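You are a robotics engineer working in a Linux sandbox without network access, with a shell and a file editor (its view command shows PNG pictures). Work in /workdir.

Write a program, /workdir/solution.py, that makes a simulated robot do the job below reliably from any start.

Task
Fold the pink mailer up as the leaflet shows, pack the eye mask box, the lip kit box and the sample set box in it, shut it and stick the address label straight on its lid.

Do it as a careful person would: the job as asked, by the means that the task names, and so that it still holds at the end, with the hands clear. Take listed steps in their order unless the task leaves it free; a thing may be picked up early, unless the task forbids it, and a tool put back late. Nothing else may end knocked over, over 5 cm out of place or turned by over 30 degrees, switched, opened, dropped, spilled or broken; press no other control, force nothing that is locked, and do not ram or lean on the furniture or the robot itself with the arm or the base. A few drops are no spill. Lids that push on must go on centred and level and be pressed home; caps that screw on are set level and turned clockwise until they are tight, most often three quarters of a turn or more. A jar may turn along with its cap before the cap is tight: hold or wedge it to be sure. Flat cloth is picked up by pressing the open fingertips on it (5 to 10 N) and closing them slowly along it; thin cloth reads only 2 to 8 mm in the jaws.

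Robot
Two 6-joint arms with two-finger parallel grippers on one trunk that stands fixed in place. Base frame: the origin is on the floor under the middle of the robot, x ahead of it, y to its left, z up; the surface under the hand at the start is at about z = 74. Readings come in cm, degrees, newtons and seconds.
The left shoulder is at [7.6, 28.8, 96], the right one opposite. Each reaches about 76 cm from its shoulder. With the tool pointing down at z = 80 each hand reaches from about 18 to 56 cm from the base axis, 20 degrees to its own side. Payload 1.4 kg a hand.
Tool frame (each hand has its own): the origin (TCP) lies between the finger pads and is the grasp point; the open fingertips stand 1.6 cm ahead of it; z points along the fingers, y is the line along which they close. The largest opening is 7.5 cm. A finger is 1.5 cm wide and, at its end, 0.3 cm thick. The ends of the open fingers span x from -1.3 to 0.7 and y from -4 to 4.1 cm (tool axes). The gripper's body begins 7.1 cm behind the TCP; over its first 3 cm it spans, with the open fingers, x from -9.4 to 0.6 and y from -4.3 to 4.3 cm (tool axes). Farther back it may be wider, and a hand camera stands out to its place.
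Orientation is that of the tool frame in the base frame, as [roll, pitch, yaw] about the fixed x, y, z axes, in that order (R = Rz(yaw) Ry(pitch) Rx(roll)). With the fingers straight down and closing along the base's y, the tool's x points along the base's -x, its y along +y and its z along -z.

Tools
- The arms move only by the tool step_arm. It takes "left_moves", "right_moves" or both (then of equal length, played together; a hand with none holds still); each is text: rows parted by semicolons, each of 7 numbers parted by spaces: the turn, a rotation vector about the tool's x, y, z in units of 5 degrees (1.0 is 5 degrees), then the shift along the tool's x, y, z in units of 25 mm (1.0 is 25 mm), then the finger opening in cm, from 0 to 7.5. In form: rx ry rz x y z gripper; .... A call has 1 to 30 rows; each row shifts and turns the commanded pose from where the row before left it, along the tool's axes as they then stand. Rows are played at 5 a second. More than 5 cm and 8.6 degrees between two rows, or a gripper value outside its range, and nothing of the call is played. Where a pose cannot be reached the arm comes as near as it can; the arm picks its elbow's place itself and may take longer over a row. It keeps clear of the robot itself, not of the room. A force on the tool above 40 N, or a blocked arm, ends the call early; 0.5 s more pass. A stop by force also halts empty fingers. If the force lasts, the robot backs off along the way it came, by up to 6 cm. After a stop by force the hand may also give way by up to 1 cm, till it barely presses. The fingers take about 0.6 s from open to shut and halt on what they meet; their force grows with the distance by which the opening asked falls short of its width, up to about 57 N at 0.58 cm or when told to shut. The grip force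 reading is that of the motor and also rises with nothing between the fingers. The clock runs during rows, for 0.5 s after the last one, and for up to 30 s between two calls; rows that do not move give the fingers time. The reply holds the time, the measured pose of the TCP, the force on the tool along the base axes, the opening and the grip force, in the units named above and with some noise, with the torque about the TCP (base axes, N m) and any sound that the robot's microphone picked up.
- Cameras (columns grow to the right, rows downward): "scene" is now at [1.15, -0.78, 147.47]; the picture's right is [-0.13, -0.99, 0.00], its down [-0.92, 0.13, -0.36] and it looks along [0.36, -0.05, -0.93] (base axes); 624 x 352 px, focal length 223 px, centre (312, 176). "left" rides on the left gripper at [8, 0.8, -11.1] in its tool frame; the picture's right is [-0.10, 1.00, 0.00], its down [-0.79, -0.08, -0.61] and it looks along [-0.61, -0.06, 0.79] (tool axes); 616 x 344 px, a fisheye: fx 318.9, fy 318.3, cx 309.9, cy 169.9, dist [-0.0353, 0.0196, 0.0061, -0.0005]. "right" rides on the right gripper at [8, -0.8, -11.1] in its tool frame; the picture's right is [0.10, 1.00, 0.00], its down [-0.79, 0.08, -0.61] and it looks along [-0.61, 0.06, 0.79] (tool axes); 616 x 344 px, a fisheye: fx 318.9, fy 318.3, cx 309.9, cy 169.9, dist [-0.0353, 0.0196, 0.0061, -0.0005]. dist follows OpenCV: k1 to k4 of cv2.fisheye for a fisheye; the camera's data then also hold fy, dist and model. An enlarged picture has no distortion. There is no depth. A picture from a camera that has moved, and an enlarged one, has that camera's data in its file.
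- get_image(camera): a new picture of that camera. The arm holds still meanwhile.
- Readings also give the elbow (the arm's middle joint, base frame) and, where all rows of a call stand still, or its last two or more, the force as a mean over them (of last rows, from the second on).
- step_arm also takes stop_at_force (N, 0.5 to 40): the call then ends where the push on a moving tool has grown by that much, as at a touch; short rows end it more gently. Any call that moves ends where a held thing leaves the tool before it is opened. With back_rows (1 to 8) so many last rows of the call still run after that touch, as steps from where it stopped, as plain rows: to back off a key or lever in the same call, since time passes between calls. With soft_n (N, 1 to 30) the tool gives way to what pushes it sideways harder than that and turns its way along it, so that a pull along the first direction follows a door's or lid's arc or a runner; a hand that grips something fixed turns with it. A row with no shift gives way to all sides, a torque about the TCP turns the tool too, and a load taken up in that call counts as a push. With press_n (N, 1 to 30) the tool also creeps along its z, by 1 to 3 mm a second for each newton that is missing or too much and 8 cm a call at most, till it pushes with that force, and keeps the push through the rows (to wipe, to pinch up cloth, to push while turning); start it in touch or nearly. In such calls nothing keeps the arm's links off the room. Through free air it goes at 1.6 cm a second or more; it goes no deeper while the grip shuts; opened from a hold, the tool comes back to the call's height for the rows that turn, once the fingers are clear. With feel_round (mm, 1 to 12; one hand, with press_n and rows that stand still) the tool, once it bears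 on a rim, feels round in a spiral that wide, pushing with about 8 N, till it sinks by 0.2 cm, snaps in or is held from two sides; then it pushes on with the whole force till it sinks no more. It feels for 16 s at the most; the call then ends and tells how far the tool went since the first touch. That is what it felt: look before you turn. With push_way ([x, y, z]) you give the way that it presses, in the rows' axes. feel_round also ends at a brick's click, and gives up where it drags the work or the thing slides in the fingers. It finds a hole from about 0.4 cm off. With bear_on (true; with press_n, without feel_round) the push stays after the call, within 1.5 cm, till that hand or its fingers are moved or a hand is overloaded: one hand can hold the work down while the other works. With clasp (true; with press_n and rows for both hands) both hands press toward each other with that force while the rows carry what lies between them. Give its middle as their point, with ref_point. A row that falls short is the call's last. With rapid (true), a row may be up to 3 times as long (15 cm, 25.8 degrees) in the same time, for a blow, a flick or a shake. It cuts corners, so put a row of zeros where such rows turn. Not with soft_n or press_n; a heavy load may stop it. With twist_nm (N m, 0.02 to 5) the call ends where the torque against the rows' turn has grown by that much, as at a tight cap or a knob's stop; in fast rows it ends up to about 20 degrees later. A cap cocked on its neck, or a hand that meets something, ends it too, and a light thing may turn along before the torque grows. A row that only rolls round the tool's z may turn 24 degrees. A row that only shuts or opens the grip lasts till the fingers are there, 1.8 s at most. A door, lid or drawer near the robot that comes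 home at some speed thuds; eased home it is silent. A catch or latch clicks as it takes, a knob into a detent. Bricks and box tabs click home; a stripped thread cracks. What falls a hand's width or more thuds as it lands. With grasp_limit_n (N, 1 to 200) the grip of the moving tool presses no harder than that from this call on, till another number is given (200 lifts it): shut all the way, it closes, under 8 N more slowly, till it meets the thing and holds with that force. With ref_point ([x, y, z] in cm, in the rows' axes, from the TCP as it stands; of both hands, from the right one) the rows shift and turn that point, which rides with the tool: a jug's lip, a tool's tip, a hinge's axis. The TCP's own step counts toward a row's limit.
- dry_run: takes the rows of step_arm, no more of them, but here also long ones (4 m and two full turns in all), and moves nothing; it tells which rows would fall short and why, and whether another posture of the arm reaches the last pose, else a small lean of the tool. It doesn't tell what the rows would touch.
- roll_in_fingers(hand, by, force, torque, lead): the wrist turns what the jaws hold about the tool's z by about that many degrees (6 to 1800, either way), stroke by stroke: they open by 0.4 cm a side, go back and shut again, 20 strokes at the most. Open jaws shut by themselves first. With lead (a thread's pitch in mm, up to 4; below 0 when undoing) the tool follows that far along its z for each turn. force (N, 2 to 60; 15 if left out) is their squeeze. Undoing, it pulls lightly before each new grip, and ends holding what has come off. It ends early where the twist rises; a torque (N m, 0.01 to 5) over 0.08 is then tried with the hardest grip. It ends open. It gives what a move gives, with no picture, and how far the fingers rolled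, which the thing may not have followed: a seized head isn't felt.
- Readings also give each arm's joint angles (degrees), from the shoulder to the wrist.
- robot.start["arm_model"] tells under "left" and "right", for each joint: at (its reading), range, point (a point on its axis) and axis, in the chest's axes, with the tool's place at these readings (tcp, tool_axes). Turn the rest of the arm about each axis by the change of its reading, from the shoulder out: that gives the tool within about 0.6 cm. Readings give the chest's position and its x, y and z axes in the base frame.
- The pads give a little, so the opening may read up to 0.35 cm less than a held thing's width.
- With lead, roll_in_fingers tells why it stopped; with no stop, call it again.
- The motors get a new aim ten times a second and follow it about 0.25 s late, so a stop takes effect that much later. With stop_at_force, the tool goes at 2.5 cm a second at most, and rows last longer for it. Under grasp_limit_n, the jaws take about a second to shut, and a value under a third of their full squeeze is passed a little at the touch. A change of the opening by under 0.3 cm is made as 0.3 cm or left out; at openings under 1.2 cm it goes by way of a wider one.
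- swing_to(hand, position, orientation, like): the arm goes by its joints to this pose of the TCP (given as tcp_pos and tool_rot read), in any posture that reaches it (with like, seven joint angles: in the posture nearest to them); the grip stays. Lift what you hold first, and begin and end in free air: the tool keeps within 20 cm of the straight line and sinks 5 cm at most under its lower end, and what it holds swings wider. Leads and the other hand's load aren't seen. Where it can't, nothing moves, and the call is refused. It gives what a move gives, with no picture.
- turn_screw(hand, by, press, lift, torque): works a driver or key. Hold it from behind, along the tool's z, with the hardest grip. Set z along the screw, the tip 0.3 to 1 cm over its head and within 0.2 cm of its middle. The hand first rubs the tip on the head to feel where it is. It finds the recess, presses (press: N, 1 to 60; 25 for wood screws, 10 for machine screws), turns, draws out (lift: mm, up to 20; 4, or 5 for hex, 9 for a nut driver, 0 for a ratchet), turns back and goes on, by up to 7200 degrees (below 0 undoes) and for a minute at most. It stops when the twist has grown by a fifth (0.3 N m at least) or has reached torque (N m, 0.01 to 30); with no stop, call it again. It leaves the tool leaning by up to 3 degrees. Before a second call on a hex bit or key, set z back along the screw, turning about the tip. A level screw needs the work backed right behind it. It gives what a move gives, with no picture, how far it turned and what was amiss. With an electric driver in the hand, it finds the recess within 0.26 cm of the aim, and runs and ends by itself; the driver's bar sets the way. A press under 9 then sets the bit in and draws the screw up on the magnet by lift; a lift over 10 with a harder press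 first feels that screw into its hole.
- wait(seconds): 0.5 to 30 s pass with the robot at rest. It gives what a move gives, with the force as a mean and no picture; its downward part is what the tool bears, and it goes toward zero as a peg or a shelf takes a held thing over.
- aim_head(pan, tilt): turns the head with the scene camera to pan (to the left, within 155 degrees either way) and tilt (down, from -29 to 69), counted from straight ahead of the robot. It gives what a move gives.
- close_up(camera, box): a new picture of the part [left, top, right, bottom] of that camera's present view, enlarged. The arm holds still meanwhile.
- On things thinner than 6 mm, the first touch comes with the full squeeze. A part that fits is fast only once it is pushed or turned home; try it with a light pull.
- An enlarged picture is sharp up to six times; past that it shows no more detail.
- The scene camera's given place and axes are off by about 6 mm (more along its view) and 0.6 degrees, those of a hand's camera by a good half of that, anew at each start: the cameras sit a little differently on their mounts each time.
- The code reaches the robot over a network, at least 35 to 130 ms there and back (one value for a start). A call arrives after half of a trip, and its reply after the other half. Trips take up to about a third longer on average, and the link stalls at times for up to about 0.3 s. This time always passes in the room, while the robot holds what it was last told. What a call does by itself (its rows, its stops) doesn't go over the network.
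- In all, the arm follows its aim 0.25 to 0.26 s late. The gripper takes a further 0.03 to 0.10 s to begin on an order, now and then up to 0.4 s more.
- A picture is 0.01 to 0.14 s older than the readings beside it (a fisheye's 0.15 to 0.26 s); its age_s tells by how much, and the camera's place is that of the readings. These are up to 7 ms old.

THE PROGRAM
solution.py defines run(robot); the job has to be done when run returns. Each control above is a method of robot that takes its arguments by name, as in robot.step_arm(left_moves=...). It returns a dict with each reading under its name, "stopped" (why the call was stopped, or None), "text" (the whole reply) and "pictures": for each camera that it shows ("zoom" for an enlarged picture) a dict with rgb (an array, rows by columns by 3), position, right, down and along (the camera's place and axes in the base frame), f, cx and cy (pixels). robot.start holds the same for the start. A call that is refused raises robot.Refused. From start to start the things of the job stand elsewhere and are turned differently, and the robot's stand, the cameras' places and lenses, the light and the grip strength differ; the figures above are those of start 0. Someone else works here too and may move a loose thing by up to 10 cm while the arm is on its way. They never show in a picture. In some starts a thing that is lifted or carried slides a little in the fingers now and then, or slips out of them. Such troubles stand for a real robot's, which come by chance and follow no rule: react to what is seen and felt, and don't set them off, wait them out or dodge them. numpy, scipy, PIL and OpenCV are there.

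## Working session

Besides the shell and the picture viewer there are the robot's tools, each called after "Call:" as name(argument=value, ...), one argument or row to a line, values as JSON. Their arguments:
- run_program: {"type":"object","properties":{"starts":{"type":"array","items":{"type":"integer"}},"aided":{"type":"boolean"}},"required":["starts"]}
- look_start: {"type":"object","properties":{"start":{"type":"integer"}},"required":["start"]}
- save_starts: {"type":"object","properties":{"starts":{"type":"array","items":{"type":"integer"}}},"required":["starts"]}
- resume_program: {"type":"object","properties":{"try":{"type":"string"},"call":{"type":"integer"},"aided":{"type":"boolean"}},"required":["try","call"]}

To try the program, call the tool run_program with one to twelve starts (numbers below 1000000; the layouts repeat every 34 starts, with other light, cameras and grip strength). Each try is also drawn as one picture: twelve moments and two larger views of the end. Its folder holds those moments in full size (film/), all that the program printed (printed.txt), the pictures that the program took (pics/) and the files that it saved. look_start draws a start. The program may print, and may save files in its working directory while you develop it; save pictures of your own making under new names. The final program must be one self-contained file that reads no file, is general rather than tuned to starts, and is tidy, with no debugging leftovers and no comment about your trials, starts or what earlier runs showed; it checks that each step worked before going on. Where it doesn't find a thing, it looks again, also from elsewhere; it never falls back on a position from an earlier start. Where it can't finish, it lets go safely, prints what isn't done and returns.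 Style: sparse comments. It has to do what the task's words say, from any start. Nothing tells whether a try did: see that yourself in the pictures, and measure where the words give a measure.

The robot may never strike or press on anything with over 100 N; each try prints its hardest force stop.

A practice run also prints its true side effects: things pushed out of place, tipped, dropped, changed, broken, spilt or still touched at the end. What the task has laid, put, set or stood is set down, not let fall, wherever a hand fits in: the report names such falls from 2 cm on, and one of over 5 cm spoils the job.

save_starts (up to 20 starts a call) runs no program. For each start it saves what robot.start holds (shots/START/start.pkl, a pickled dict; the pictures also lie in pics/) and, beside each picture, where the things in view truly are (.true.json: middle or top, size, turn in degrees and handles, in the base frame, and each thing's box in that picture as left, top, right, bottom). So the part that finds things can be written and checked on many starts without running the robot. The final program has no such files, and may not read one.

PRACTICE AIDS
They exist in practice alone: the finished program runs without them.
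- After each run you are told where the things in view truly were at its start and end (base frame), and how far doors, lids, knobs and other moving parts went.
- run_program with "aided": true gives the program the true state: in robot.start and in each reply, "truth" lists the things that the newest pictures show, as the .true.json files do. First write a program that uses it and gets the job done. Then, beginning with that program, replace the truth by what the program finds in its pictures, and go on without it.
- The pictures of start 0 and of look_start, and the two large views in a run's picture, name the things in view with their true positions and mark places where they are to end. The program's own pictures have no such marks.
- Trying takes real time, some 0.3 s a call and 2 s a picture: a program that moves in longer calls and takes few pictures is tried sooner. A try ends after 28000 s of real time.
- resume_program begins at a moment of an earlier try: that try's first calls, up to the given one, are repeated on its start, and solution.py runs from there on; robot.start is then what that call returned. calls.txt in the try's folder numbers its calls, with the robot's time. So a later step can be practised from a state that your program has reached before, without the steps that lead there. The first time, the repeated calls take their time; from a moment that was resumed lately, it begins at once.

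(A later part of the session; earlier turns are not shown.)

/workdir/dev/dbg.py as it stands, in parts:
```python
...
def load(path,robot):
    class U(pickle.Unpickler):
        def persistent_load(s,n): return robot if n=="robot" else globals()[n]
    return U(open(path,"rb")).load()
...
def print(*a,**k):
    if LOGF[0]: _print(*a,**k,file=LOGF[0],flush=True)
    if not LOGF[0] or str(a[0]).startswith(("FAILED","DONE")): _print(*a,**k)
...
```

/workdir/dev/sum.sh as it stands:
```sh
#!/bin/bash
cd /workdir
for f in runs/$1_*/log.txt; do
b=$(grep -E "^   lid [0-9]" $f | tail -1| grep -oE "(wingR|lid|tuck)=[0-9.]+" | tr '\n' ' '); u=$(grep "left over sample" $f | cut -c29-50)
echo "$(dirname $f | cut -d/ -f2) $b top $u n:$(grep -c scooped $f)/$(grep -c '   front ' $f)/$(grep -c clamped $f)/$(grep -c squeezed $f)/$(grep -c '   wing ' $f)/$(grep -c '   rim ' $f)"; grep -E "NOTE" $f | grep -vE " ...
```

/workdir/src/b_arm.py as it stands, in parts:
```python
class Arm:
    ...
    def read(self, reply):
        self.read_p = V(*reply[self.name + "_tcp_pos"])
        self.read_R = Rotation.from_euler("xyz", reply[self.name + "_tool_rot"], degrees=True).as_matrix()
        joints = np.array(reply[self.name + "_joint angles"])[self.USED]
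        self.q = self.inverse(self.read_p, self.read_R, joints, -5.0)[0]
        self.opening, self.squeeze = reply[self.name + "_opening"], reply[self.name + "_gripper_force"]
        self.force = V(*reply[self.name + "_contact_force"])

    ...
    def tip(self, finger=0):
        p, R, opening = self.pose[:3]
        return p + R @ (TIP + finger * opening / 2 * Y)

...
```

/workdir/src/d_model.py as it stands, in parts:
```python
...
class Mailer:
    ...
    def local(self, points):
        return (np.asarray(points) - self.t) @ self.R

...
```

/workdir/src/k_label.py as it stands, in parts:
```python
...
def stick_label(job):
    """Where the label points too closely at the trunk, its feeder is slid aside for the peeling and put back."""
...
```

```bash
cd /workdir && dev/sum.sh 117; cat src/k_label.py; tail -40 runs/117_start578/log.txt | cut -c1-220
```

```text
117_start130  top 1.0 [-2.16  1.97  0.81 n:1/2/2/3/2/2
117_start131  top 1.0 [-2.08  1.75  0.82 n:1/2/1/3/2/2
117_start134  top 0.9 [-1.91  2.63  0.82 n:1/2/1/4/2/2
117_start510  top 0.94 [-1.79  2.36  0.8 n:1/2/1/2/2/2
117_start516  top 1.0 [-1.35  2.33  0.82 n:1/2/1/2/2/2
117_start523  top 1.0 [-1.77  2.17  0.83 n:1/4/3/2/2/2
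   NOTE 376 stopped in row 11 (right hand): the force on the tool passed its limit at 40 N (the readings are from after the stop); the commanded pose is now the measured 
117_start525  top 0.88 [-1.63  2.5   0.8 n:1/2/2/2/2/2
   NOTE 151 left hand out of reach, approached as far as the arm can: row 7 (row 7: the arm would meet the robot's body; short by 1.1 cm and 0.0 degrees)
117_start559  top 0.83 [-2.38  2.97  0.8 n:1/2/1/3/2/2
   NOTE 128 left hand out of reach, approached as far as the arm can: row 7 (row 7: the arm would meet the robot's body; short by 0.7 cm and 0.0 degrees)
117_start578  top 1.0 [-2.04  2.46  0.83 n:1/2/1/2/2/2
117_start580  top 1.0 [-1.32  2.1   0.81 n:1/2/1/3/2/2
117_start586  top 1.0 [-2.02  2.14  0.8  n:1/2/1/2/2/2
   NOTE 185 right hand out of reach, approached as far as the arm can: row 3 (row 3: the arm would meet the other arm; short by 0.3 cm and 1.0 degrees)
117_start597  top 0.92 [-2.14  2.25  0.8 n:1/2/1/3/2/2
def label_pose(label, lean, sense):
    """A pinch of the label's near end; the sense tells which finger is uppermost."""
    c, s = cs(lean)
    return at(label(0, Label.PINCH), tool(label.R @ V(s, c, 0), sense * label.R[:, 2]), 0)


def peel_way(label, slope, lean, sense):
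    """Poses that bring one finger under the label's end, turn that up to the slope, pinch it and peel it off."""
    held = label.raised(slope, -2.2)
    pinch, wide = label_pose(held, lean, sense), np.interp(slope, (40, 70), (4, 6.5))

    def under(share, grip, gap=0.0):
        edge = label.raised(share * slope, -2.2)(0, -4.75)
        return at(edge + held.R @ V(0, 1.25, -gap), pinch.R, grip, -sense)

    near = under(0, wide, 0.9)
    return [near.back(5).moved(3 * Z), near.back(2.5), near, under(0, wide), under(0.5, wide), under(0.9, 2), pinch,
            *[pinch.moved(label.R @ V(0, 0.15 * up, up)) for up in (2, 5, 9)]]


def label_place(m):
    return Label(m(2.0, 0.1, 6.55), m.R)


def lay_way(goal, pinch, held):
    """Poses that lay the held label on its place, far end first."""
    def hand(chord, slope):
        R, pinched = goal.R @ rx(-slope), goal.raised(chord, 4.75)(0, Label.PINCH + 0.004 * abs(slope - chord))
        return pinch.carried(held, Label(pinched - Label.PINCH * R[:, 1], R))

    hover = hand(38, 38).moved(2 * Z)
    return [hover.moved(4 * Z), hover, hand(42, 38), hand(32, 38), hand(22, 38), hand(13, 36), hand(7, 35)]


def clasp_pose(m, side, off=0.0):
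    return at(m(side * (9.5 + off), 0, 3.2), side_tool(m, side, 28, 28), 0, push=-3 * side * (off == 0) * m.R[:, 0])


def plan_label(job, spare):
    """The pinch (slope, lean, sense) and the place of the mailer that leave the left hand most room, or None."""
    arm, label, fixtures = job.left, job.label, job.fixtures()
    places = [Mailer.lying(x, y, yaw, job.m.angles) for yaw in range(-70, -131, -15) for x, y in ((42, -2), (47, 0))]
    places = [job.m] + [m for m in places
                        if arm.rate([clasp_pose(m, -1, 3).moved(7 * Z), clasp_pose(m, -1)], fixtures) > 2]

    def room(way, blocks, floor=0.2):
        least = arm.rate(way, blocks, floor=floor)
        return min(least, 2.0) if least > floor else -np.inf

    def peeling(slope, lean, sense):
        return room(peel_way(label, slope, lean, sense), job.obstacles(), spare) - abs(slope - 40) / 25

    def laying(m, lean, sense):
        way = lay_way(label_place(m), label_pose(label, lean, sense), label)
        way = [way[0], way[-1], way[-1].moved(-2.5 * m.R[:, 1])]
        return room(way, fixtures + m.blocks("lid")) - (m is not job.m) * (0.4 + apart(m, job.m) / 30)

    best = (-np.inf,)
    for lean, sense in [(sense * lean, sense) for lean in (0, 12, -12, 24, -24, 36, 48, 60, 70) for sense in (1, -1)]:
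        score, slope = max((peeling(slope, lean, sense), slope) for slope in (15, 28, 40, 50, 60, 68))
        score -= (lean / 60) ** 2
        if score + 2 > best[0]:
            more, k = max((laying(m, lean, sense), k) for k, m in enumerate(places))
            best = max(best, (score + more, (slope, lean, sense), k))
    if best[0] == -np.inf:
        return None
    print("   plan", round(best[0], 1), best[1], places[best[2]].t[:2], round(places[best[2]].yaw))  #D
    return best[1], places[best[2]]


def shift_box(job, goal):
    """Slide the shut mailer to the goal between the fingertips of both hands."""
    def both(way, **options):
        job.rig.move({job.arm(side): way(side) for side in (-1, 1)}, **options)

    m = job.m
    both(lambda k: [clasp_pose(m, k, 3).moved(7 * Z).freely(), clasp_pose(m, k, 2), clasp_pose(m, k)], speed=2)
    both(lambda k: [clasp_pose(place, k) for place in drag_places(m, goal)], speed=1.5, together=True)
    job.m = goal
    both(lambda k: [clasp_pose(goal, k, 2), clasp_pose(goal, k, 3).moved(7 * Z), job.arm(k).rest])
    job.look(shift=2, spin=6, half=24)


def slide_feeder(job, shift, swing):
    """Slide and turn the feeder with both fingertips on its side, pushing no harder than it takes."""
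    rig, arm, feeder = job.rig, job.left, job.label.blocks[0]
    side = -np.sign(shift @ feeder.R[:, 0])
    places = [Block(feeder.centre + t * shift, rz(t * swing) @ feeder.R, None) for t in np.linspace(0, 1, 13)]

    def way(tilt, lean, sense):
        c, s = cs(tilt)
        R = feeder.R @ rx(-lean) @ tool(V(-side * s, 0, -c), sense * Y)
        touch = at(feeder.centre + feeder.R @ V(6.3 * side, -0.5, 0), R, 5.5)
        near = touch.moved(1.8 * side * feeder.R[:, 0])
        return [near.back(7), near, *[touch.carried(feeder, place) for place in places]]

    def room(poses):
        return min(arm.rate(poses, job.leaflet + job.m.blocks()), 1.5)

    best = max((way(tilt, lean, sense) for tilt in (30, 20) for lean in (0, 10, 20, 30) for sense in (1, -1)), key=room)
    print("   slide", shift, room(best))  #D
    if room(best) < 0 or not on_table(job, places[-1].centre, 7):
        return
    rig.go(arm, best[0].freely(), best[1], speed=1.5)
    force = 2.0
    for pose in best[2:]:
        while force < 20:
            rig.go(arm, pose.pushing(force * unit(shift)), speed=0.5)
            print("   nudge", force, arm.tip() - pose.p - pose.R @ TIP, arm.force)  #D
            if (pose.p + pose.R @ TIP - arm.tip()) @ unit(shift) < 0.7:
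                break
            force += 1
    rig.go(arm, arm.pose, arm.pose.back(8), arm.rest)


def take_label(job, grasp, place):
    """Peel the label off its feeder: the left hand's pinch and where the label lies in it, or None if that missed."""
    rig, arm = job.rig, job.left
    if place is not job.m:
        shift_box(job, place)
    label = job.label
    for k in range(2):
        pose = peel_way(label, *grasp)[k]
        rig.go(arm, *[pose.freely()][k:], pose, pose)
        view = rig.hand_view(arm)
        label, share = fit_label(view, label, 0.5)
        lseen(job, view, label, share)  #D
        if share < 0.4 or apart(label, job.label, 8) > 3:
            rig.go(arm, pose.back(3).moved(4 * Z), arm.rest)
            return None
    way = peel_way(label, *grasp)
    rig.go(arm, *way[1:6], speed=0.8)
    peek(job, arm, "under")  #D
    rig.go(arm, *[way[6]] * 5, grasp_limit_n=20)
    carried = arm.pose.opened(0), label.raised(grasp[0], -2.2)
    rig.go(arm, *way[7:], speed=1)
    view = rig.hand_view(arm)
    left_behind, share = fit_label(view, label, 0.3)
    lseen(job, view, left_behind, share)  #D
    if share > 0.5 and apart(left_behind, label, 8) < 1.5:
        job.park(arm)
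        return None
    return carried


def label_in_hand(job, pinch, held):
    """Correct the label's place in the left hand by a look from the right one. Its free end droops a little."""
    rig, m, now = job.rig, job.m, job.left.pose.opened(0)
    Q = now.R @ pinch.R.T
    expected = Label(now.p + Q @ (held.centre - pinch.p), Q @ held.R).raised(4, Label.PINCH)
    for reach, angles in product((24, 28), ((75, 15, -60), (75, 15, -30), (100, 30, -30))):
        pose = looking_at(expected.centre, ori(*angles), reach)
        if job.right.rate([pose], job.obstacles(), job.left.aim) < 1:
            continue
        rig.go(job.right, pose.freely(), pose, pose)
        view = rig.hand_view(job.right)
        box = fit_mailer([view], m, 0.5, 1.5).mailer
        label, share = fit_label(view, expected.carried(m, box), 0.2, 3)
        lseen(job, view, label, share, expected.carried(m, box)); print("   box", (box.t - m.t) @ m.R, box.yaw - m.yaw)  #D
        if share > 0.45:
            return now, label.carried(box, m).raised(-4, Label.PINCH)
    return pinch, held


def lay_label(job, carried):
    """Lay the label on the lid, slide the left hand off it while the right one holds it, and press it on all along."""
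    rig, left, right = job.rig, job.left, job.right
    job.look(half=24)
    goal = label_place(job.m)
    above = lay_way(goal, *carried)[0]
    rig.go(left, above.freely(), above, speed=2)
    for _ in range(2):
        rig.go(left, *[lay_way(goal, *carried)[1]] * 2, speed=1.5)
        carried = label_in_hand(job, *carried)
    rig.go(left, *lay_way(goal, *carried)[1:], speed=0.7)

    def dab(y):
        pose = at(goal(0.8, y), ori(job.m.yaw + 178, 32), 0)
        return [pose.moved(1.2 * Z), *[pose.pushing(-7 * Z)] * 2, pose.moved(1.2 * Z)]

    over, press = dab(1)[:2]
    rig.go(right, over.moved(5 * Z + 3 * goal.R[:, 0]).freely(), over, press, speed=1.5)
    see(job, "laid", (0, 0, 7), 16)  #D
    rig.grip(left, 1.2)
    rig.go(left, left.goal.moved(-2.5 * goal.R[:, 1]), speed=0.6)
    rig.go(left, left.goal.moved(goal.R @ V(-1, -1.5, 1.5)), left.goal.moved(goal.R @ V(-8, -3, 6)), left.rest)
    dabs = [pose for y in (2.1, 3.2, 4.2, 0, -1.1, -2.2, -3.2, -4.2) for pose in dab(y)]
    rig.go(right, over, *dabs, over.moved(6 * Z), right.rest)


def label_is_on(job):
    job.look(dict(lid=4), half=24)
    view = job.rig.scene_view(label_place(job.m).centre, 16)
    label, share = fit_label(view, label_place(job.m))
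    lseen(job, view, label, share, label_place(job.m))  #D
    if share > 0.5 and (abs(wrap(bearing(label.R[:, 0]) - job.m.yaw)) > 8 or abs(job.m.local(label.centre)[1]) > 1.5):
        raise Failed("the label does not lie straight within the lid")
    return share > 0.5


def stick_label(job):
    """Where the label points too closely at the trunk, its feeder is slid aside for the peeling and put back."""
    home = None
    for attempt in range(5):
        job.label = job.find("address label", find_label, job.label.centre, 30)
        job.park(job.left, job.right)
        plan = plan_label(job, 0.2 if home is not None else 2.0 if attempt else 1.4)
        if not plan and home is None:
            home = job.label.blocks[0].centre
            slide_feeder(job, V(2, 8.5, 0), -10)
        carried = plan and take_label(job, *plan)
        if carried:
            lay_label(job, carried)
            if label_is_on(job):
                if home is not None and np.linalg.norm(home - job.label.blocks[0].centre) > 3:
                    slide_feeder(job, 0.85 * (home - job.label.blocks[0].centre), 0)
                return
    raise Failed("the label could not be taken")


   PEEK 261 held 
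   PEEK 263 free 
   PEEK 266 pressed 
   LOOK 269 (42.9,6.4,-81) moved [-0.  -0.1] -1 share 0.73/114   | 
   lid 271 45 0.0 
   rim 273 0.87 
SAVED tuck_in call 273 t None
STEP stick_label
   find address label 0.78
   slide [2.  8.5 0. ] 1.5
   nudge 2.0 [0.19 0.24 0.13] [ 1.4 -3.  -0.3]
   nudge 2.0 [ 0.91 -0.35 -0.07] [ 1.2 -4.7 -0.7]
   nudge 2.0 [ 1.55 -0.97 -0.21] [ 1.1 -6.6 -1.7]
   nudge 2.0 [ 2.05 -1.57 -0.53] [ 0.7 -8.  -0.6]
   nudge 3.0 [ 2.06 -1.57 -0.54] [ 0.9 -7.3 -0.4]
   nudge 4.0 [ 2.1  -1.54 -0.52] [ 0.9 -9.2  0.6]
   nudge 5.0 [ 2.13 -1.54 -0.54] [ 2.2 -9.6  0. ]
   nudge 6.0 [ 2.21 -1.5  -0.49] [  0.8 -11.7   0.4]
   nudge 7.0 [ 2.22 -1.49 -0.48] [  1.  -10.3   0. ]
   nudge 8.0 [ 2.4  -1.42 -0.41] [  0.8 -11.8  -0.4]
   nudge 9.0 [ 2.45 -1.43 -0.4 ] [  1.2 -11.5  -0.3]
   nudge 10.0 [ 2.64 -1.39 -0.24] [  1.3 -11.7  -0.3]
   nudge 11.0 [ 2.79 -1.35 -0.19] [  1.9 -13.5  -0.1]
   nudge 11.0 [ 3.54 -1.86 -0.23] [  1.6 -13.5  -0.4]
   nudge 12.0 [ 3.79 -1.37  0.06] [  2.  -12.4  -0.6]
   nudge 12.0 [ 3.73 -1.36  0.08] [  1.4 -12.5  -0.2]
   nudge 12.0 [ 3.9 -1.3  0.2] [  2.  -12.4  -0.5]
   nudge 12.0 [ 3.92 -1.29  0.23] [  2.2 -12.7  -0.7]
   nudge 12.0 [ 3.97 -1.04  0.52] [  2.7 -12.6  -1.3]
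   nudge 12.0 [ 3.83 -0.96  0.43] [  1.4 -11.5  -0.5]
   nudge 12.0 [ 3.82 -0.85  0.52] [  1.7 -12.2  -0.6]
   nudge 12.0 [ 3.96 -0.74  0.66] [  2.8 -11.6  -0.9]
   nudge 12.0 [ 4.12 -0.71  0.77] [  3.2 -15.6  -0.9]
   find address label 0.84
   find address label 0.83
   find address label 0.83
   find address label 0.83
FAILED stick_label Failed('the label could not be taken') call 308 ['drive:2560', 'stick_label:2471']
SAVED failed call 308 t 628.9
   SEE 309 failed 
```

View /workdir/runs/117_start578/film.png

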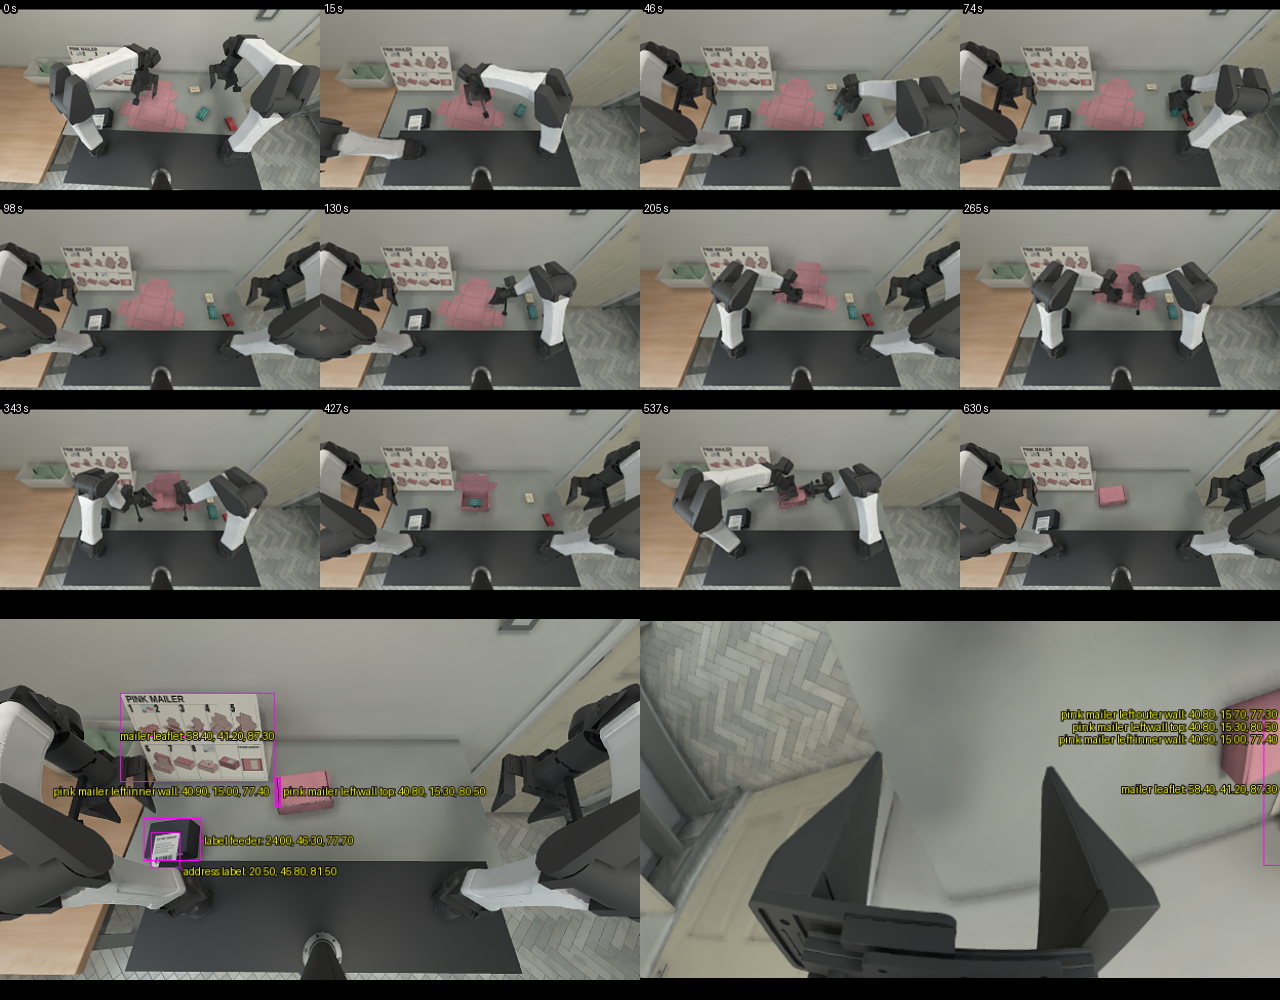

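```bash
cd /workdir && grep -A60 "STEP stick_label" runs/117_start510/log.txt | cut -c1-150 | awk 'NR<4 || NR>18' | head -70; cat dev/dbg.py | head -60; cat dev/env.py; cat dev/ex.sh; ls runs/117_start578
```

```text
STEP stick_label
   find address label 0.73
   slide [2.  8.5 0. ] 1.5
   nudge 12.0 [ 3.71 -1.51  0.04] [  2.4 -13.6  -1.3]
   nudge 12.0 [ 3.59 -1.37  0.08] [  3.4 -12.9  -1.3]
   nudge 12.0 [ 3.67 -1.25  0.27] [  1.5 -13.5  -0.1]
   nudge 12.0 [ 3.56 -1.04  0.28] [  0.7 -12.7   0.4]
   nudge 12.0 [ 3.73 -1.02  0.42] [  2.7 -14.7  -0.5]
   nudge 12.0 [ 3.74 -0.87  0.45] [  2.3 -12.   -1.3]
   nudge 12.0 [ 3.66 -0.66  0.59] [  2.1 -12.9  -1.7]
   nudge 12.0 [ 3.68 -0.54  0.79] [  2.8 -14.   -1.2]
   find address label 0.8
   plan 1.4 (40, 24, -1) [47.  0.] -100
   LOOK 301 (46.6,-0.1,-97) moved [-0.4 -0.1] 3 share 0.66/118   | 
   LABEL 303 [21.65 47.04 82.17] -82.2 share 0.7 []
   LABEL 305 [21.35 46.88 82.26] -81.5 share 0.56 []
   PEEK 307 under 
   LABEL 310 [20.88 47.39 82.51] -88.8 share 0.12 []
   LOOK 311 (46.6,-0.0,-97) moved [0. 0.] 0 share 0.63/113   | 
   LABEL 315 [47.3  -1.43 84.94] -98.0 share 0.8 off [-1.08  0.44  0.14] [ 0.   -0.01 -0.09 -1.17  4.84] []
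   box [ 0.17 -0.18 -0.  ] 0.541796885334179
   LABEL 318 [46.92 -2.48 85.13] -96.8 share 0.78 off [-0.14  0.07  0.05] [-1.35 -0.92  0.11  0.5   1.14] []
   box [ 0.38 -0.15 -0.  ] 0.3922860003044235
   SEE 321 laid 
   LOOK 328 (46.4,-0.3,-98) moved [-0.2 -0.2] -0 share 0.67/119  lid=93 | 
   LABEL 329 [45.73 -2.4  80.59] -96.7 share 1.0 off [ 0.22 -0.52  0.02] [-1.03  1.28  0.    1.    0.  ] []
   slide [ 0.71 -6.38  0.  ] 1.5
   nudge 2.0 [ 0.19  0.97 -0.27] [-1.7  4.9 -0.5]
   nudge 3.0 [ 0.2   0.93 -0.24] [-0.4  5.   0.5]
   nudge 4.0 [ 0.19  0.89 -0.26] [-2.7  5.2 -0.2]
   nudge 5.0 [ 0.18  0.85 -0.22] [-0.5  6.1  0.7]
   nudge 6.0 [ 0.17  0.8  -0.24] [-1.3  7.7 -0.5]
   nudge 7.0 [ 0.19  0.78 -0.23] [-0.7  9.2  0.3]
   nudge 8.0 [ 0.1   0.72 -0.2 ] [-0.6  9.   0. ]
   nudge 9.0 [ 0.05  0.64 -0.21] [-1.4  9.6  0.4]
   nudge 9.0 [ 0.12  1.04 -0.33] [-1.4 11.6  0. ]
   nudge 10.0 [ 0.11  0.92 -0.29] [ 0.3 12.9 -2. ]
   nudge 11.0 [ 0.12  0.89 -0.28] [-1.9 13.5 -0.1]
   nudge 12.0 [-0.07  0.22 -0.09] [-2.  11.  -0.5]
   nudge 12.0 [-0.11  0.7  -0.24] [-1.5 14.6 -0.6]
   nudge 13.0 [-0.29  0.02  0.06] [-1.3 11.  -0.6]
   nudge 13.0 [-0.12  0.31 -0.28] [-2.8 13.9 -0.1]
   nudge 13.0 [-0.24  0.19 -0.34] [-2.1 12.3 -0.4]
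   nudge 13.0 [-0.06  0.74 -0.26] [-2.  15.4 -0.3]
   nudge 14.0 [-0.27 -0.03 -0.12] [-1.8 15.  -1.7]
   nudge 14.0 [-0.4  -0.64 -0.06] [-2.1 11.8 -0.5]


import pickle, json, time, traceback
np.set_printoptions(suppress=True,linewidth=200,precision=2)
TRUE={"front wall":"front","back wall":"back","lid":"lid","tuck flap":"tuck"}
for s_,k_ in (("left","L"),("right","R")):
    for a_,b_ in (("outer wall","outer"),("wall top","top"),("inner wall","inner"),("front ear","earF"),("back ear","earB"),("lid wing","wing")): TRUE[s_+" "+a_]=b_+k_
def things(r):
    t=r.get("truth") or []
    return t.get("things",[]) if isinstance(t,dict) else t
def truth(r):
    out={}
    for t in things(r):
        if "now" in t and t["name"][12:] in TRUE: out[TRUE[t["name"][12:]]]=t["now"]
        if t["name"]=="pink mailer": out["M"]=(t["centre"],t["yaw"],t["tilt"])
    if "M" in out:
        c,yaw=V(*out["M"][0]),out["M"][1]
        for t in things(r):
            n=TRUE.get(t["name"][12:],""); w={"B":"back","F":"front"}.get(n[3:4])
            if n[:3]=="ear" and w not in out and out.get(n,0)>80 and "centre" in t:
                p=(V(*t["centre"])-c)@rz(yaw); out[w+"~"]=round(bearing((abs(p[1])-5.9,p[2]))-40.6)
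    return out
def draw(view,m,color=(0,255,0),im=None):
    if im is None: im=np.ascontiguousarray(view.pic["rgb"][:,:,::-1]).copy()
    for i,n in enumerate(NAMES):
        poly=np.array(PANELS[n][3]); pts=np.concatenate([np.linspace(a,b,8) for a,b in zip(poly,np.roll(poly,-1,0))])
        P=np.c_[pts,np.full(len(pts),0.15)]@m.Rs[i].T+m.ts[i]
        if ((P-view.eye)@view.axes[2]).min()<0.5: continue
        cv2.polylines(im,[np.round(view.px(P)*8).astype(np.int32)],True,color,1,cv2.LINE_AA,3)
    return im
class Fake:
    def __init__(s,start): s.start=start
def dump(obj,path,robot):
    class P(pickle.Pickler):
        def persistent_id(s,o):
            if o is robot: return "robot"
            if isinstance(o,type) and globals().get(o.__name__) is o: return o.__name__
    P(open(path,"wb")).dump(obj)
def load(path,robot):
    class U(pickle.Unpickler):
        def persistent_load(s,n): return robot if n=="robot" else globals()[n]
    return U(open(path,"rb")).load()
def save(job,name):
    r=job.rig; reply=r.reply; r.reply=dict(reply); dump((job,NCALL[0]),name+".pkl",r.robot); r.reply=reply
    print("SAVED",name,"call",NCALL[0],"t",r.reply.get("time_s"))
def restore(robot,path):
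    job,NCALL[0]=load(path,robot); return job
NCALL=[0]; LAST={}; label_droop=[None]
_call=Rig.call
STD=("time_s","left_","right_","left joints","right joints","chest","head pan")
def _logged(self,name,**a):
    NCALL[0]+=1; r=_call(self,name,**a)
    if name in("get_image","close_up"):
        if (a.get("camera")=="scene") or not LAST: LAST.clear()
        LAST.update(truth(r))
    else:
        LAST.clear()
        for l in r["text"].split("\n"):
            if l and not l.startswith(STD+("stops so far",)): print("   NOTE",NCALL[0],l[:260])
    return r
import glob
for f in sorted(glob.glob('/workdir/src/[a-y]_*.py')): exec(compile(open(f).read(),f,'exec'))
exec(open('/workdir/dev/dbg.py').read())
def fresh(s=21): return Job(Fake(pickle.load(open(f'/workdir/shots/{s}/start.pkl','rb'))))
def picfile(run,n):
    calls=[int(l.split()[0]) for l in open(f'/workdir/runs/{run}/calls.txt') if l.split()[-1] in('get_image','close_up')]
    fs=[f for f in sorted(glob.glob(f'/workdir/runs/{run}/pics/*.png')) if '/000_' not in f]
    return dict(zip(calls[::-1],fs[::-1]))[n]
def pic(run,n):
    f=picfile(run,n); d=json.load(open(f[:-4]+'.json')); d['rgb']=cv2.imread(f)[:,:,::-1].copy(); return d
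#!/bin/bash
# usage: ex.sh RUNDIR checkpoint  (body of experiment in dev/e.py: def exp(job))
cd /workdir; cat src/[a-y]_*.py dev/dbg.py dev/e.py > solution.py
cat >> solution.py <<P

def run(robot):
    LOGF[0]=open("log.txt","w"); job=restore(robot,"/workdir/runs/$1/$2.pkl")
    try: exp(job)
    except Exception: print("FAILED",traceback.format_exc()[-600:])
    save(job,"end")
P
python -c "
exec(open('dev/env.py').read()); print('resume $1 call',load('runs/$1/$2.pkl',None)[1])"
calls.txt
choose_places.pkl
clamp_walls.pkl
clear_cartons.pkl
crease_back_wall.pkl
failed.pkl
fetch_blank.pkl
film
film.png
fit009.jpg
fit026.jpg
fit051.jpg
fit055.jpg
fit067.jpg
fit075.jpg
fit084.jpg
fit097.jpg
fit104.jpg
fit114.jpg
fit116.jpg
fit118.jpg
fit120.jpg
fit124.jpg
fit126.jpg
fit138.jpg
fit139.jpg
fit161.jpg
fit163.jpg
fit184.jpg
fit186.jpg
fit199.jpg
fit212.jpg
fit225.jpg
fit228.jpg
fit232.jpg
fit248.jpg
fit258.jpg
fit269.jpg
fold_wings.pkl
left_side.pkl
log.txt
pack.pkl
pics
printed.txt
raise_front_wall.pkl
right_side.pkl
solution.py
survey.pkl
tuck_in.pkl
```

```bash
cd /workdir && grep -B14 -A8 "NOTE 376" runs/117_start523/log.txt | cut -c1-260; grep -E "front |clamped|scooped" runs/117_start523/log.txt | cut -c1-200; cat dev/layouts.py | head -30
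```

```text
SAVED tuck_in call 350 t None
STEP stick_label
   find address label 0.89
   plan 3.5 (50, 12, 1) [43.14  6.35] -82
   LABEL 354 [40.18 35.82 81.55] -91.8 share 0.84 []
   LABEL 356 [40.25 35.8  81.6 ] -91.7 share 1.0 []
   PEEK 358 under 
   LABEL 361 [41.51 35.76 81.62] -88.7 share 0.19 []
   LOOK 362 (43.1,6.5,-82) moved [-0.   0.1] -0 share 0.57/99   | 
   LABEL 366 [44.2   5.19 85.55] -81.0 share 0.77 off [-0.32  0.29  0.24] [-0.13 -0.53  0.01  2.07 -0.4 ] []
   box [-0.16 -0.26  0.01] -0.9168832955939621
   LABEL 369 [43.8   4.67 85.53] -83.5 share 0.83 off [ 0.11 -0.06  0.15] [-1.09 -1.07  0.23  0.04  1.12] []
   box [-0.16 -0.33  0.01] -1.1243988338648592
   SEE 372 laid 
   NOTE 376 stopped in row 11 (right hand): the force on the tool passed its limit at 40 N (the readings are from after the stop); the commanded pose is now the measured one
   LOOK 378 (43.0,6.5,-82) moved [-0.1  0. ] -0 share 0.49/78  lid=92 | 
   LABEL 379 [42.94  4.89 80.56] -83.7 share 0.88 off [-0.4  -0.4   0.01] [-0.01 -1.46  0.01 -2.42 -0.02] []
SAVED stick_label call 379 t None
DONE
   scooped 0 0.2
   front 0.24
   front again 0.24
   clamped 0.22 [8.49 0.61 1.06]
   front regained 0.22
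   front again 0.22
   clamped 0.11 [8.69 1.39 0.82]
   clamped 0.22 [9.32 0.03 1.35]
import json,glob
LAY={}
for s in range(34):
    f=glob.glob(f'/workdir/shots/{s}/pics/*scene*.true.json') or glob.glob(f'/workdir/shots/{s}/*scene*.true.json')
    t=json.load(open(f[0])); t=t.get('things',t) if isinstance(t,dict) else t
    LAY[s]={x['name']:x for x in t}
```

```bash
cd /workdir && tail -12 runs/117_start523/calls.txt; cat > /tmp/a.py <<'E'
exec(open('dev/env.py').read())
job,n=load('runs/117_start523/stick_label.pkl',None)
r=job.right; print(r.q, r.limits.T, r.force, job.m.local(r.tip()), r.opening)
print(job.left.q)
E
python /tmp/a.py; for s in 124 131 134; do tail -3 runs/111_start$s/calls.txt; done; sed -n 60,140p dev/dbg.py | cut -c1-200
```

```text
368 726.6 s step_arm
369 726.7 s get_image
370 730.1 s step_arm
371 733.5 s step_arm
372 733.5 s close_up
373 734.5 s step_arm
374 736.2 s step_arm
375 742.1 s step_arm
376 745.0 s step_arm
377 746.0 s step_arm
378 746.1 s close_up
379 746.4 s close_up
[ 33.41  55.58  59.7   50.13  62.43 -59.15] [[-148.  -88.    2.  -88.    2. -118.]
 [ 173.  118.  175.   88.  178.  118.]] [-0.4  0.1  0.7] [3.16 3.39 7.07] 0.0
[-31.21  -1.63  98.4   83.4   90.84  -9.81]
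285 666.7 s step_arm
286 666.9 s close_up
287 667.1 s close_up
299 689.5 s step_arm
300 689.6 s close_up
301 689.7 s close_up
295 657.9 s step_arm
296 658.0 s close_up
297 658.2 s close_up
    return r
Rig.call=_logged
def tell(job,arm,tag="",finger=0):
    g=arm.goal; off=TIP+finger*g.grip/2*Y
    print(f"   {tag} [{NCALL[0]}] {arm.name} tip",job.m.local(arm.tip(finger)),"goal",job.m.local(g.p+g.R@off),"F",arm.force@job.m.R,"open",arm.opening)
def brief(t): return " ".join(f"{k}={x}" for k,x in sorted(t.items()) if k=="M" or abs(x)>2).replace(", ",",").replace(".0 "," ")
def see(job,tag="",uvz=(0,5,3),half=32):
    v=job.rig.scene_view(job.m(*uvz),half); print("   SEE",NCALL[0],tag,brief(truth(job.rig.reply))); return v
def peek(job,arm,tag=""):
    v=job.rig.hand_view(arm); print("   PEEK",NCALL[0],tag,brief(truth(job.rig.reply))); return v
def seen(job,views,fit,known,free):
    m=fit.mailer; t=dict(LAST); M=t.pop("M",None); free=free or {}
    err=f"err {m.t[:2]-M[0][:2]} {wrap(m.yaw-M[1]):.0f} z{M[0][2]-74.1:.1f} tilt{M[2]}" if M else ""
    print(f"   LOOK {NCALL[0]} ({m.t[0]:.1f},{m.t[1]:.1f},{m.yaw:.0f}) moved {(m.t-known.t)[:2].round(1)} {wrap(m.yaw-known.yaw):.0f} share {fit.share:.2f}/{fit.count}",err,
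          " ".join(f"{k}={m[k]:.0f}/{t[k]:.0f}" if k in t else f"{k}={m[k]:.0f}" for k in free),"|",brief({k:x for k,x in t.items() if k not in free and abs(x-m.angles.get(k,0))>4}))
    cv2.imwrite(f"fit{NCALL[0]:03d}.jpg",np.hstack([cv2.resize(draw(v,m),(624,352)) for v in views]))
def ltruth(job): return [(t["centre"],t["yaw"],t["tilt"]) for t in things(job.rig.reply) if t["name"]=="address label"]
_print=print; LOGF=[None]
def print(*a,**k):
    if LOGF[0]: _print(*a,**k,file=LOGF[0],flush=True)
    if not LOGF[0] or str(a[0]).startswith(("FAILED","DONE")): _print(*a,**k)
def drive(robot,first=None,last=None,path=None):
    LOGF[0]=open("log.txt","w")
    job=restore(robot,path) if path else Job(robot); names=[s.__name__ for s in STEPS]
    for step in STEPS[names.index(first) if first else 0:names.index(last)+1 if last else None]:
        print("STEP",step.__name__)
        try: step(job)
        except Exception as e:
            print("FAILED",step.__name__,repr(e),"call",NCALL[0],[f"{f.name}:{f.lineno}" for f in traceback.extract_tb(e.__traceback__)][-4:]); save(job,"failed")
            try: see(job,"failed")
            except Exception: pass
            return job
        save(job,step.__name__)
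    print("DONE")
    return job
def dlabel(v,l,c=(0,255,0),im=None):
    if im is None: im=np.ascontiguousarray(v.pic["rgb"][:,:,::-1]).copy()
    cv2.polylines(im,[np.round(v.px(np.array([l(a*3.5,b*4.75) for a,b in ((1,1),(1,-1),(-1,-1),(-1,1))]))*8).astype(np.int32)],True,c,1,cv2.LINE_AA,3); return im
def lseen(job,v,l,share,exp=None):
    print("   LABEL",NCALL[0],l.centre,round(bearing(l.R[:,0]),1),"share",round(share,2),*(["off",(l.centre-exp.centre)@exp.R,label_droop[0]] if exp else []),ltruth(job))
    if v: cv2.imwrite(f"fit{NCALL[0]:03d}.jpg",dlabel(v,l))
def spy(job,arm,point,half=6,tag=""):
    rig=job.rig; whole=rig.hand_view(arm); reach=319*half/np.linalg.norm(point-whole.eye)*whole.size/whole.size[1]
    mid=np.clip(whole.px(point),reach,whole.size-reach); box=np.r_[mid-reach,mid+reach].astype(int).tolist()
    v=View(rig.call("close_up",camera=arm.name,box=box)["pictures"]["zoom"],rig,arm); o=arm.other
    print("   SPY",NCALL[0],tag,"tip",job.m.local(o.tip()),"goal",job.m.local(o.goal.p+o.goal.R@TIP),"open",o.opening,brief(truth(rig.reply)))
    im=draw(v,job.m); p,R=o.pose[:2]
    for k in(-1,1):
        P=p+V((0.6,k*o.opening/2,-3),(0.6,k*o.opening/2,1.6),(-0.5,k*o.opening/2,1.6),(-3.9,k*o.opening/2,-2))@R.T
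        cv2.polylines(im,[np.round(v.px(P)*8).astype(np.int32)],False,(0,255,255),1,cv2.LINE_AA,3)
    cv2.imwrite(f"fit{NCALL[0]:03d}.jpg",im); return v
```

View /workdir/runs/117_start523/film.png

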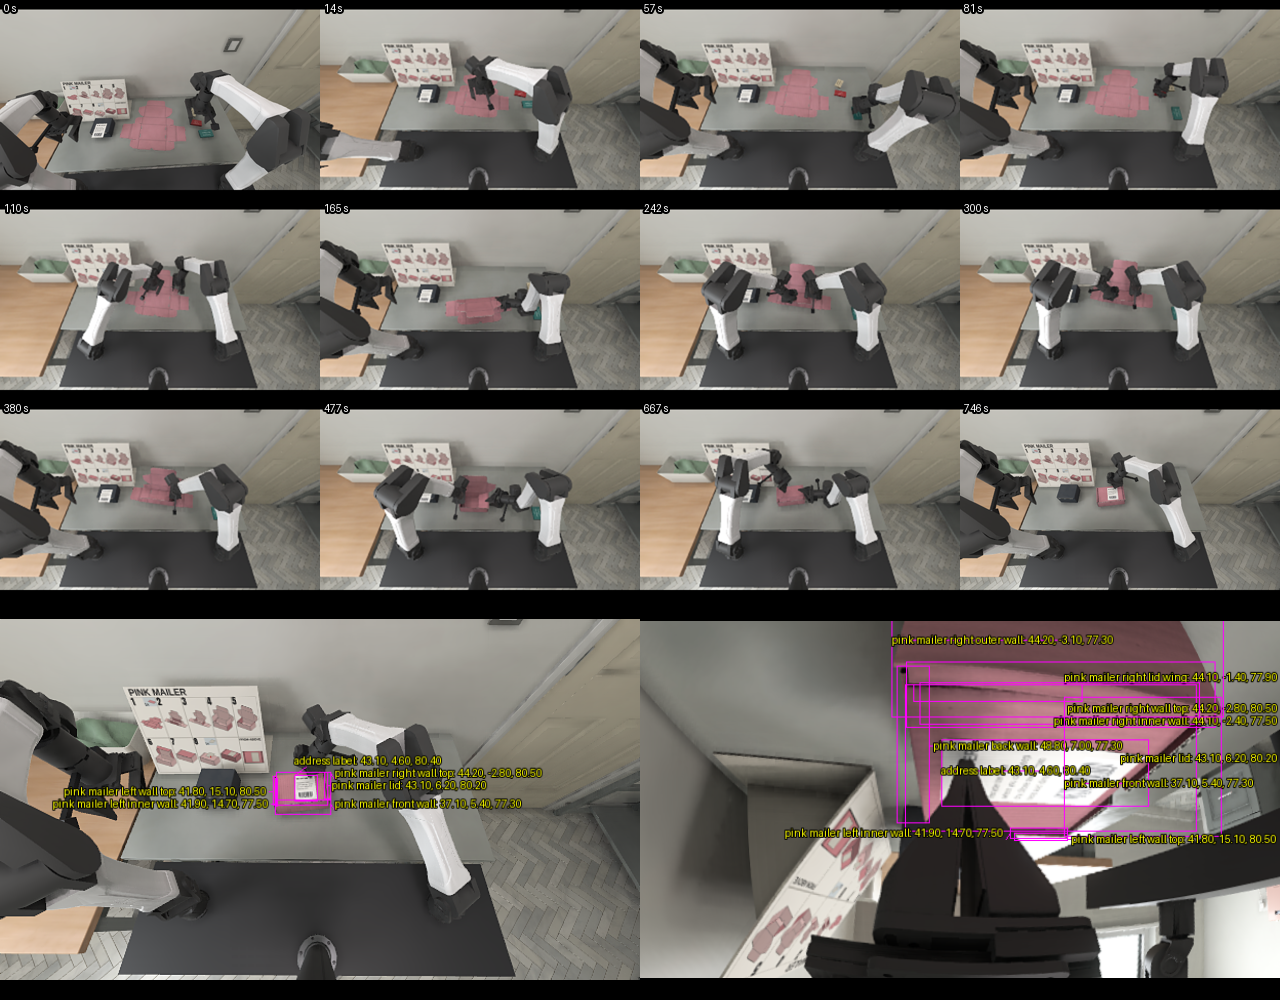

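```bash
cd /workdir && for f in runs/09[0-9]_*/log.txt runs/1*/log.txt; do awk -v f=$f '/^STEP/{s=$2} /passed its limit|blocked/{print f, s, substr($0,1,75), "| prev:", substr(p,1,40)} {p=$0}' $f; done; python - <<'E'
import cv2,numpy as np
ims=[cv2.imread(f'/workdir/runs/111_start{s}/film.png')[618:980,:640] for s in (124,131,134,135)]
cv2.imwrite('/workdir/m1.png',np.vstack([np.hstack(ims[:2]),np.hstack(ims[2:])]))
E
```

```text
runs/090_start14/log.txt left_side    NOTE 164 stopped in row 2 (right hand): the force on the tool passed its | prev:    NOTE 163 stopped in row 1 (left hand)
runs/090_start15/log.txt left_side    NOTE 147 stopped in row 20 (left hand): the force on the tool passed its | prev:    LOOK 146 (34.9,-13.4,-62) moved [-0.8
runs/090_start3/log.txt fetch_blank    NOTE 85 stopped in row 4 (right hand): the force on the tool passed its  | prev:    PEEK 82 lifted M=([40.0,-0.2,74.1],-1
runs/090_start3/log.txt fetch_blank    NOTE 104 stopped in row 4 (right hand): the force on the tool passed its | prev:    PEEK 101 lifted M=([40.4,0.2,74.1],-1
runs/090_start3/log.txt fetch_blank    NOTE 106 stopped in row 3 (right hand): the force on the tool passed its | prev:    NOTE 104 stopped in row 4 (right hand
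runs/090_start3/log.txt fetch_blank    NOTE 122 stopped in row 4 (right hand): the force on the tool passed its | prev:    LOOK 119 (40.5,0.9,-143) moved [-0. -
runs/095_start28/log.txt clear_cartons    NOTE 43 stopped in row 3 (right hand): the force on the tool passed its  | prev:    NOTE 41 right hand out of reach, appr
runs/095_start28/log.txt clear_cartons    NOTE 56 stopped in row 3 (right hand): the force on the tool passed its  | prev:    NOTE 54 right hand out of reach, appr
runs/095_start28/log.txt clear_cartons    NOTE 69 stopped in row 3 (right hand): the force on the tool passed its  | prev:    NOTE 67 right hand out of reach, appr
runs/095_start37/log.txt fetch_blank    NOTE 56 stopped in row 20 (right hand): the arm was blocked (hand on som | prev:    shove right [ 44.7  -17.32  73.99] [5
runs/105_start24/log.txt fetch_blank    NOTE 55 stopped in row 4 (right hand): the force on the tool passed its  | prev:    PEEK 52 lifted M=([34.5,8.8,74.1],-11
runs/105_start24/log.txt fetch_blank    NOTE 74 stopped in row 4 (right hand): the force on the tool passed its  | prev:    PEEK 71 lifted M=([34.5,8.8,74.1],-11
runs/105_start71/log.txt stick_label    NOTE 315 stopped in row 5 (left hand): the force on the tool passed its  | prev:    PEEK 314 under M=([43.9,6.2,74.1],-80
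runs/108_start114/log.txt fetch_blank    NOTE 55 stopped in row 5 (right hand): the force on the tool passed its  | prev:    PEEK 52 lifted M=([38.6,5.5,74.1],-12
runs/108_start114/log.txt fetch_blank    NOTE 74 stopped in row 5 (right hand): the force on the tool passed its  | prev:    PEEK 71 lifted M=([38.7,5.6,74.1],-12
runs/108_start118/log.txt fetch_blank    NOTE 62 stopped in row 4 (right hand): the force on the tool passed its  | prev:    PEEK 59 lifted M=([38.4,1.8,74.1],-10
runs/110_start24/log.txt clear_cartons    NOTE 29 stopped in row 5 (right hand): the force on the tool passed its  | prev:    carton [ 35.27 -24.01  74.8 ] 119 [ 3
runs/117_start523/log.txt stick_label    NOTE 376 stopped in row 11 (right hand): the force on the tool passed it | prev:    SEE 372 laid 
```

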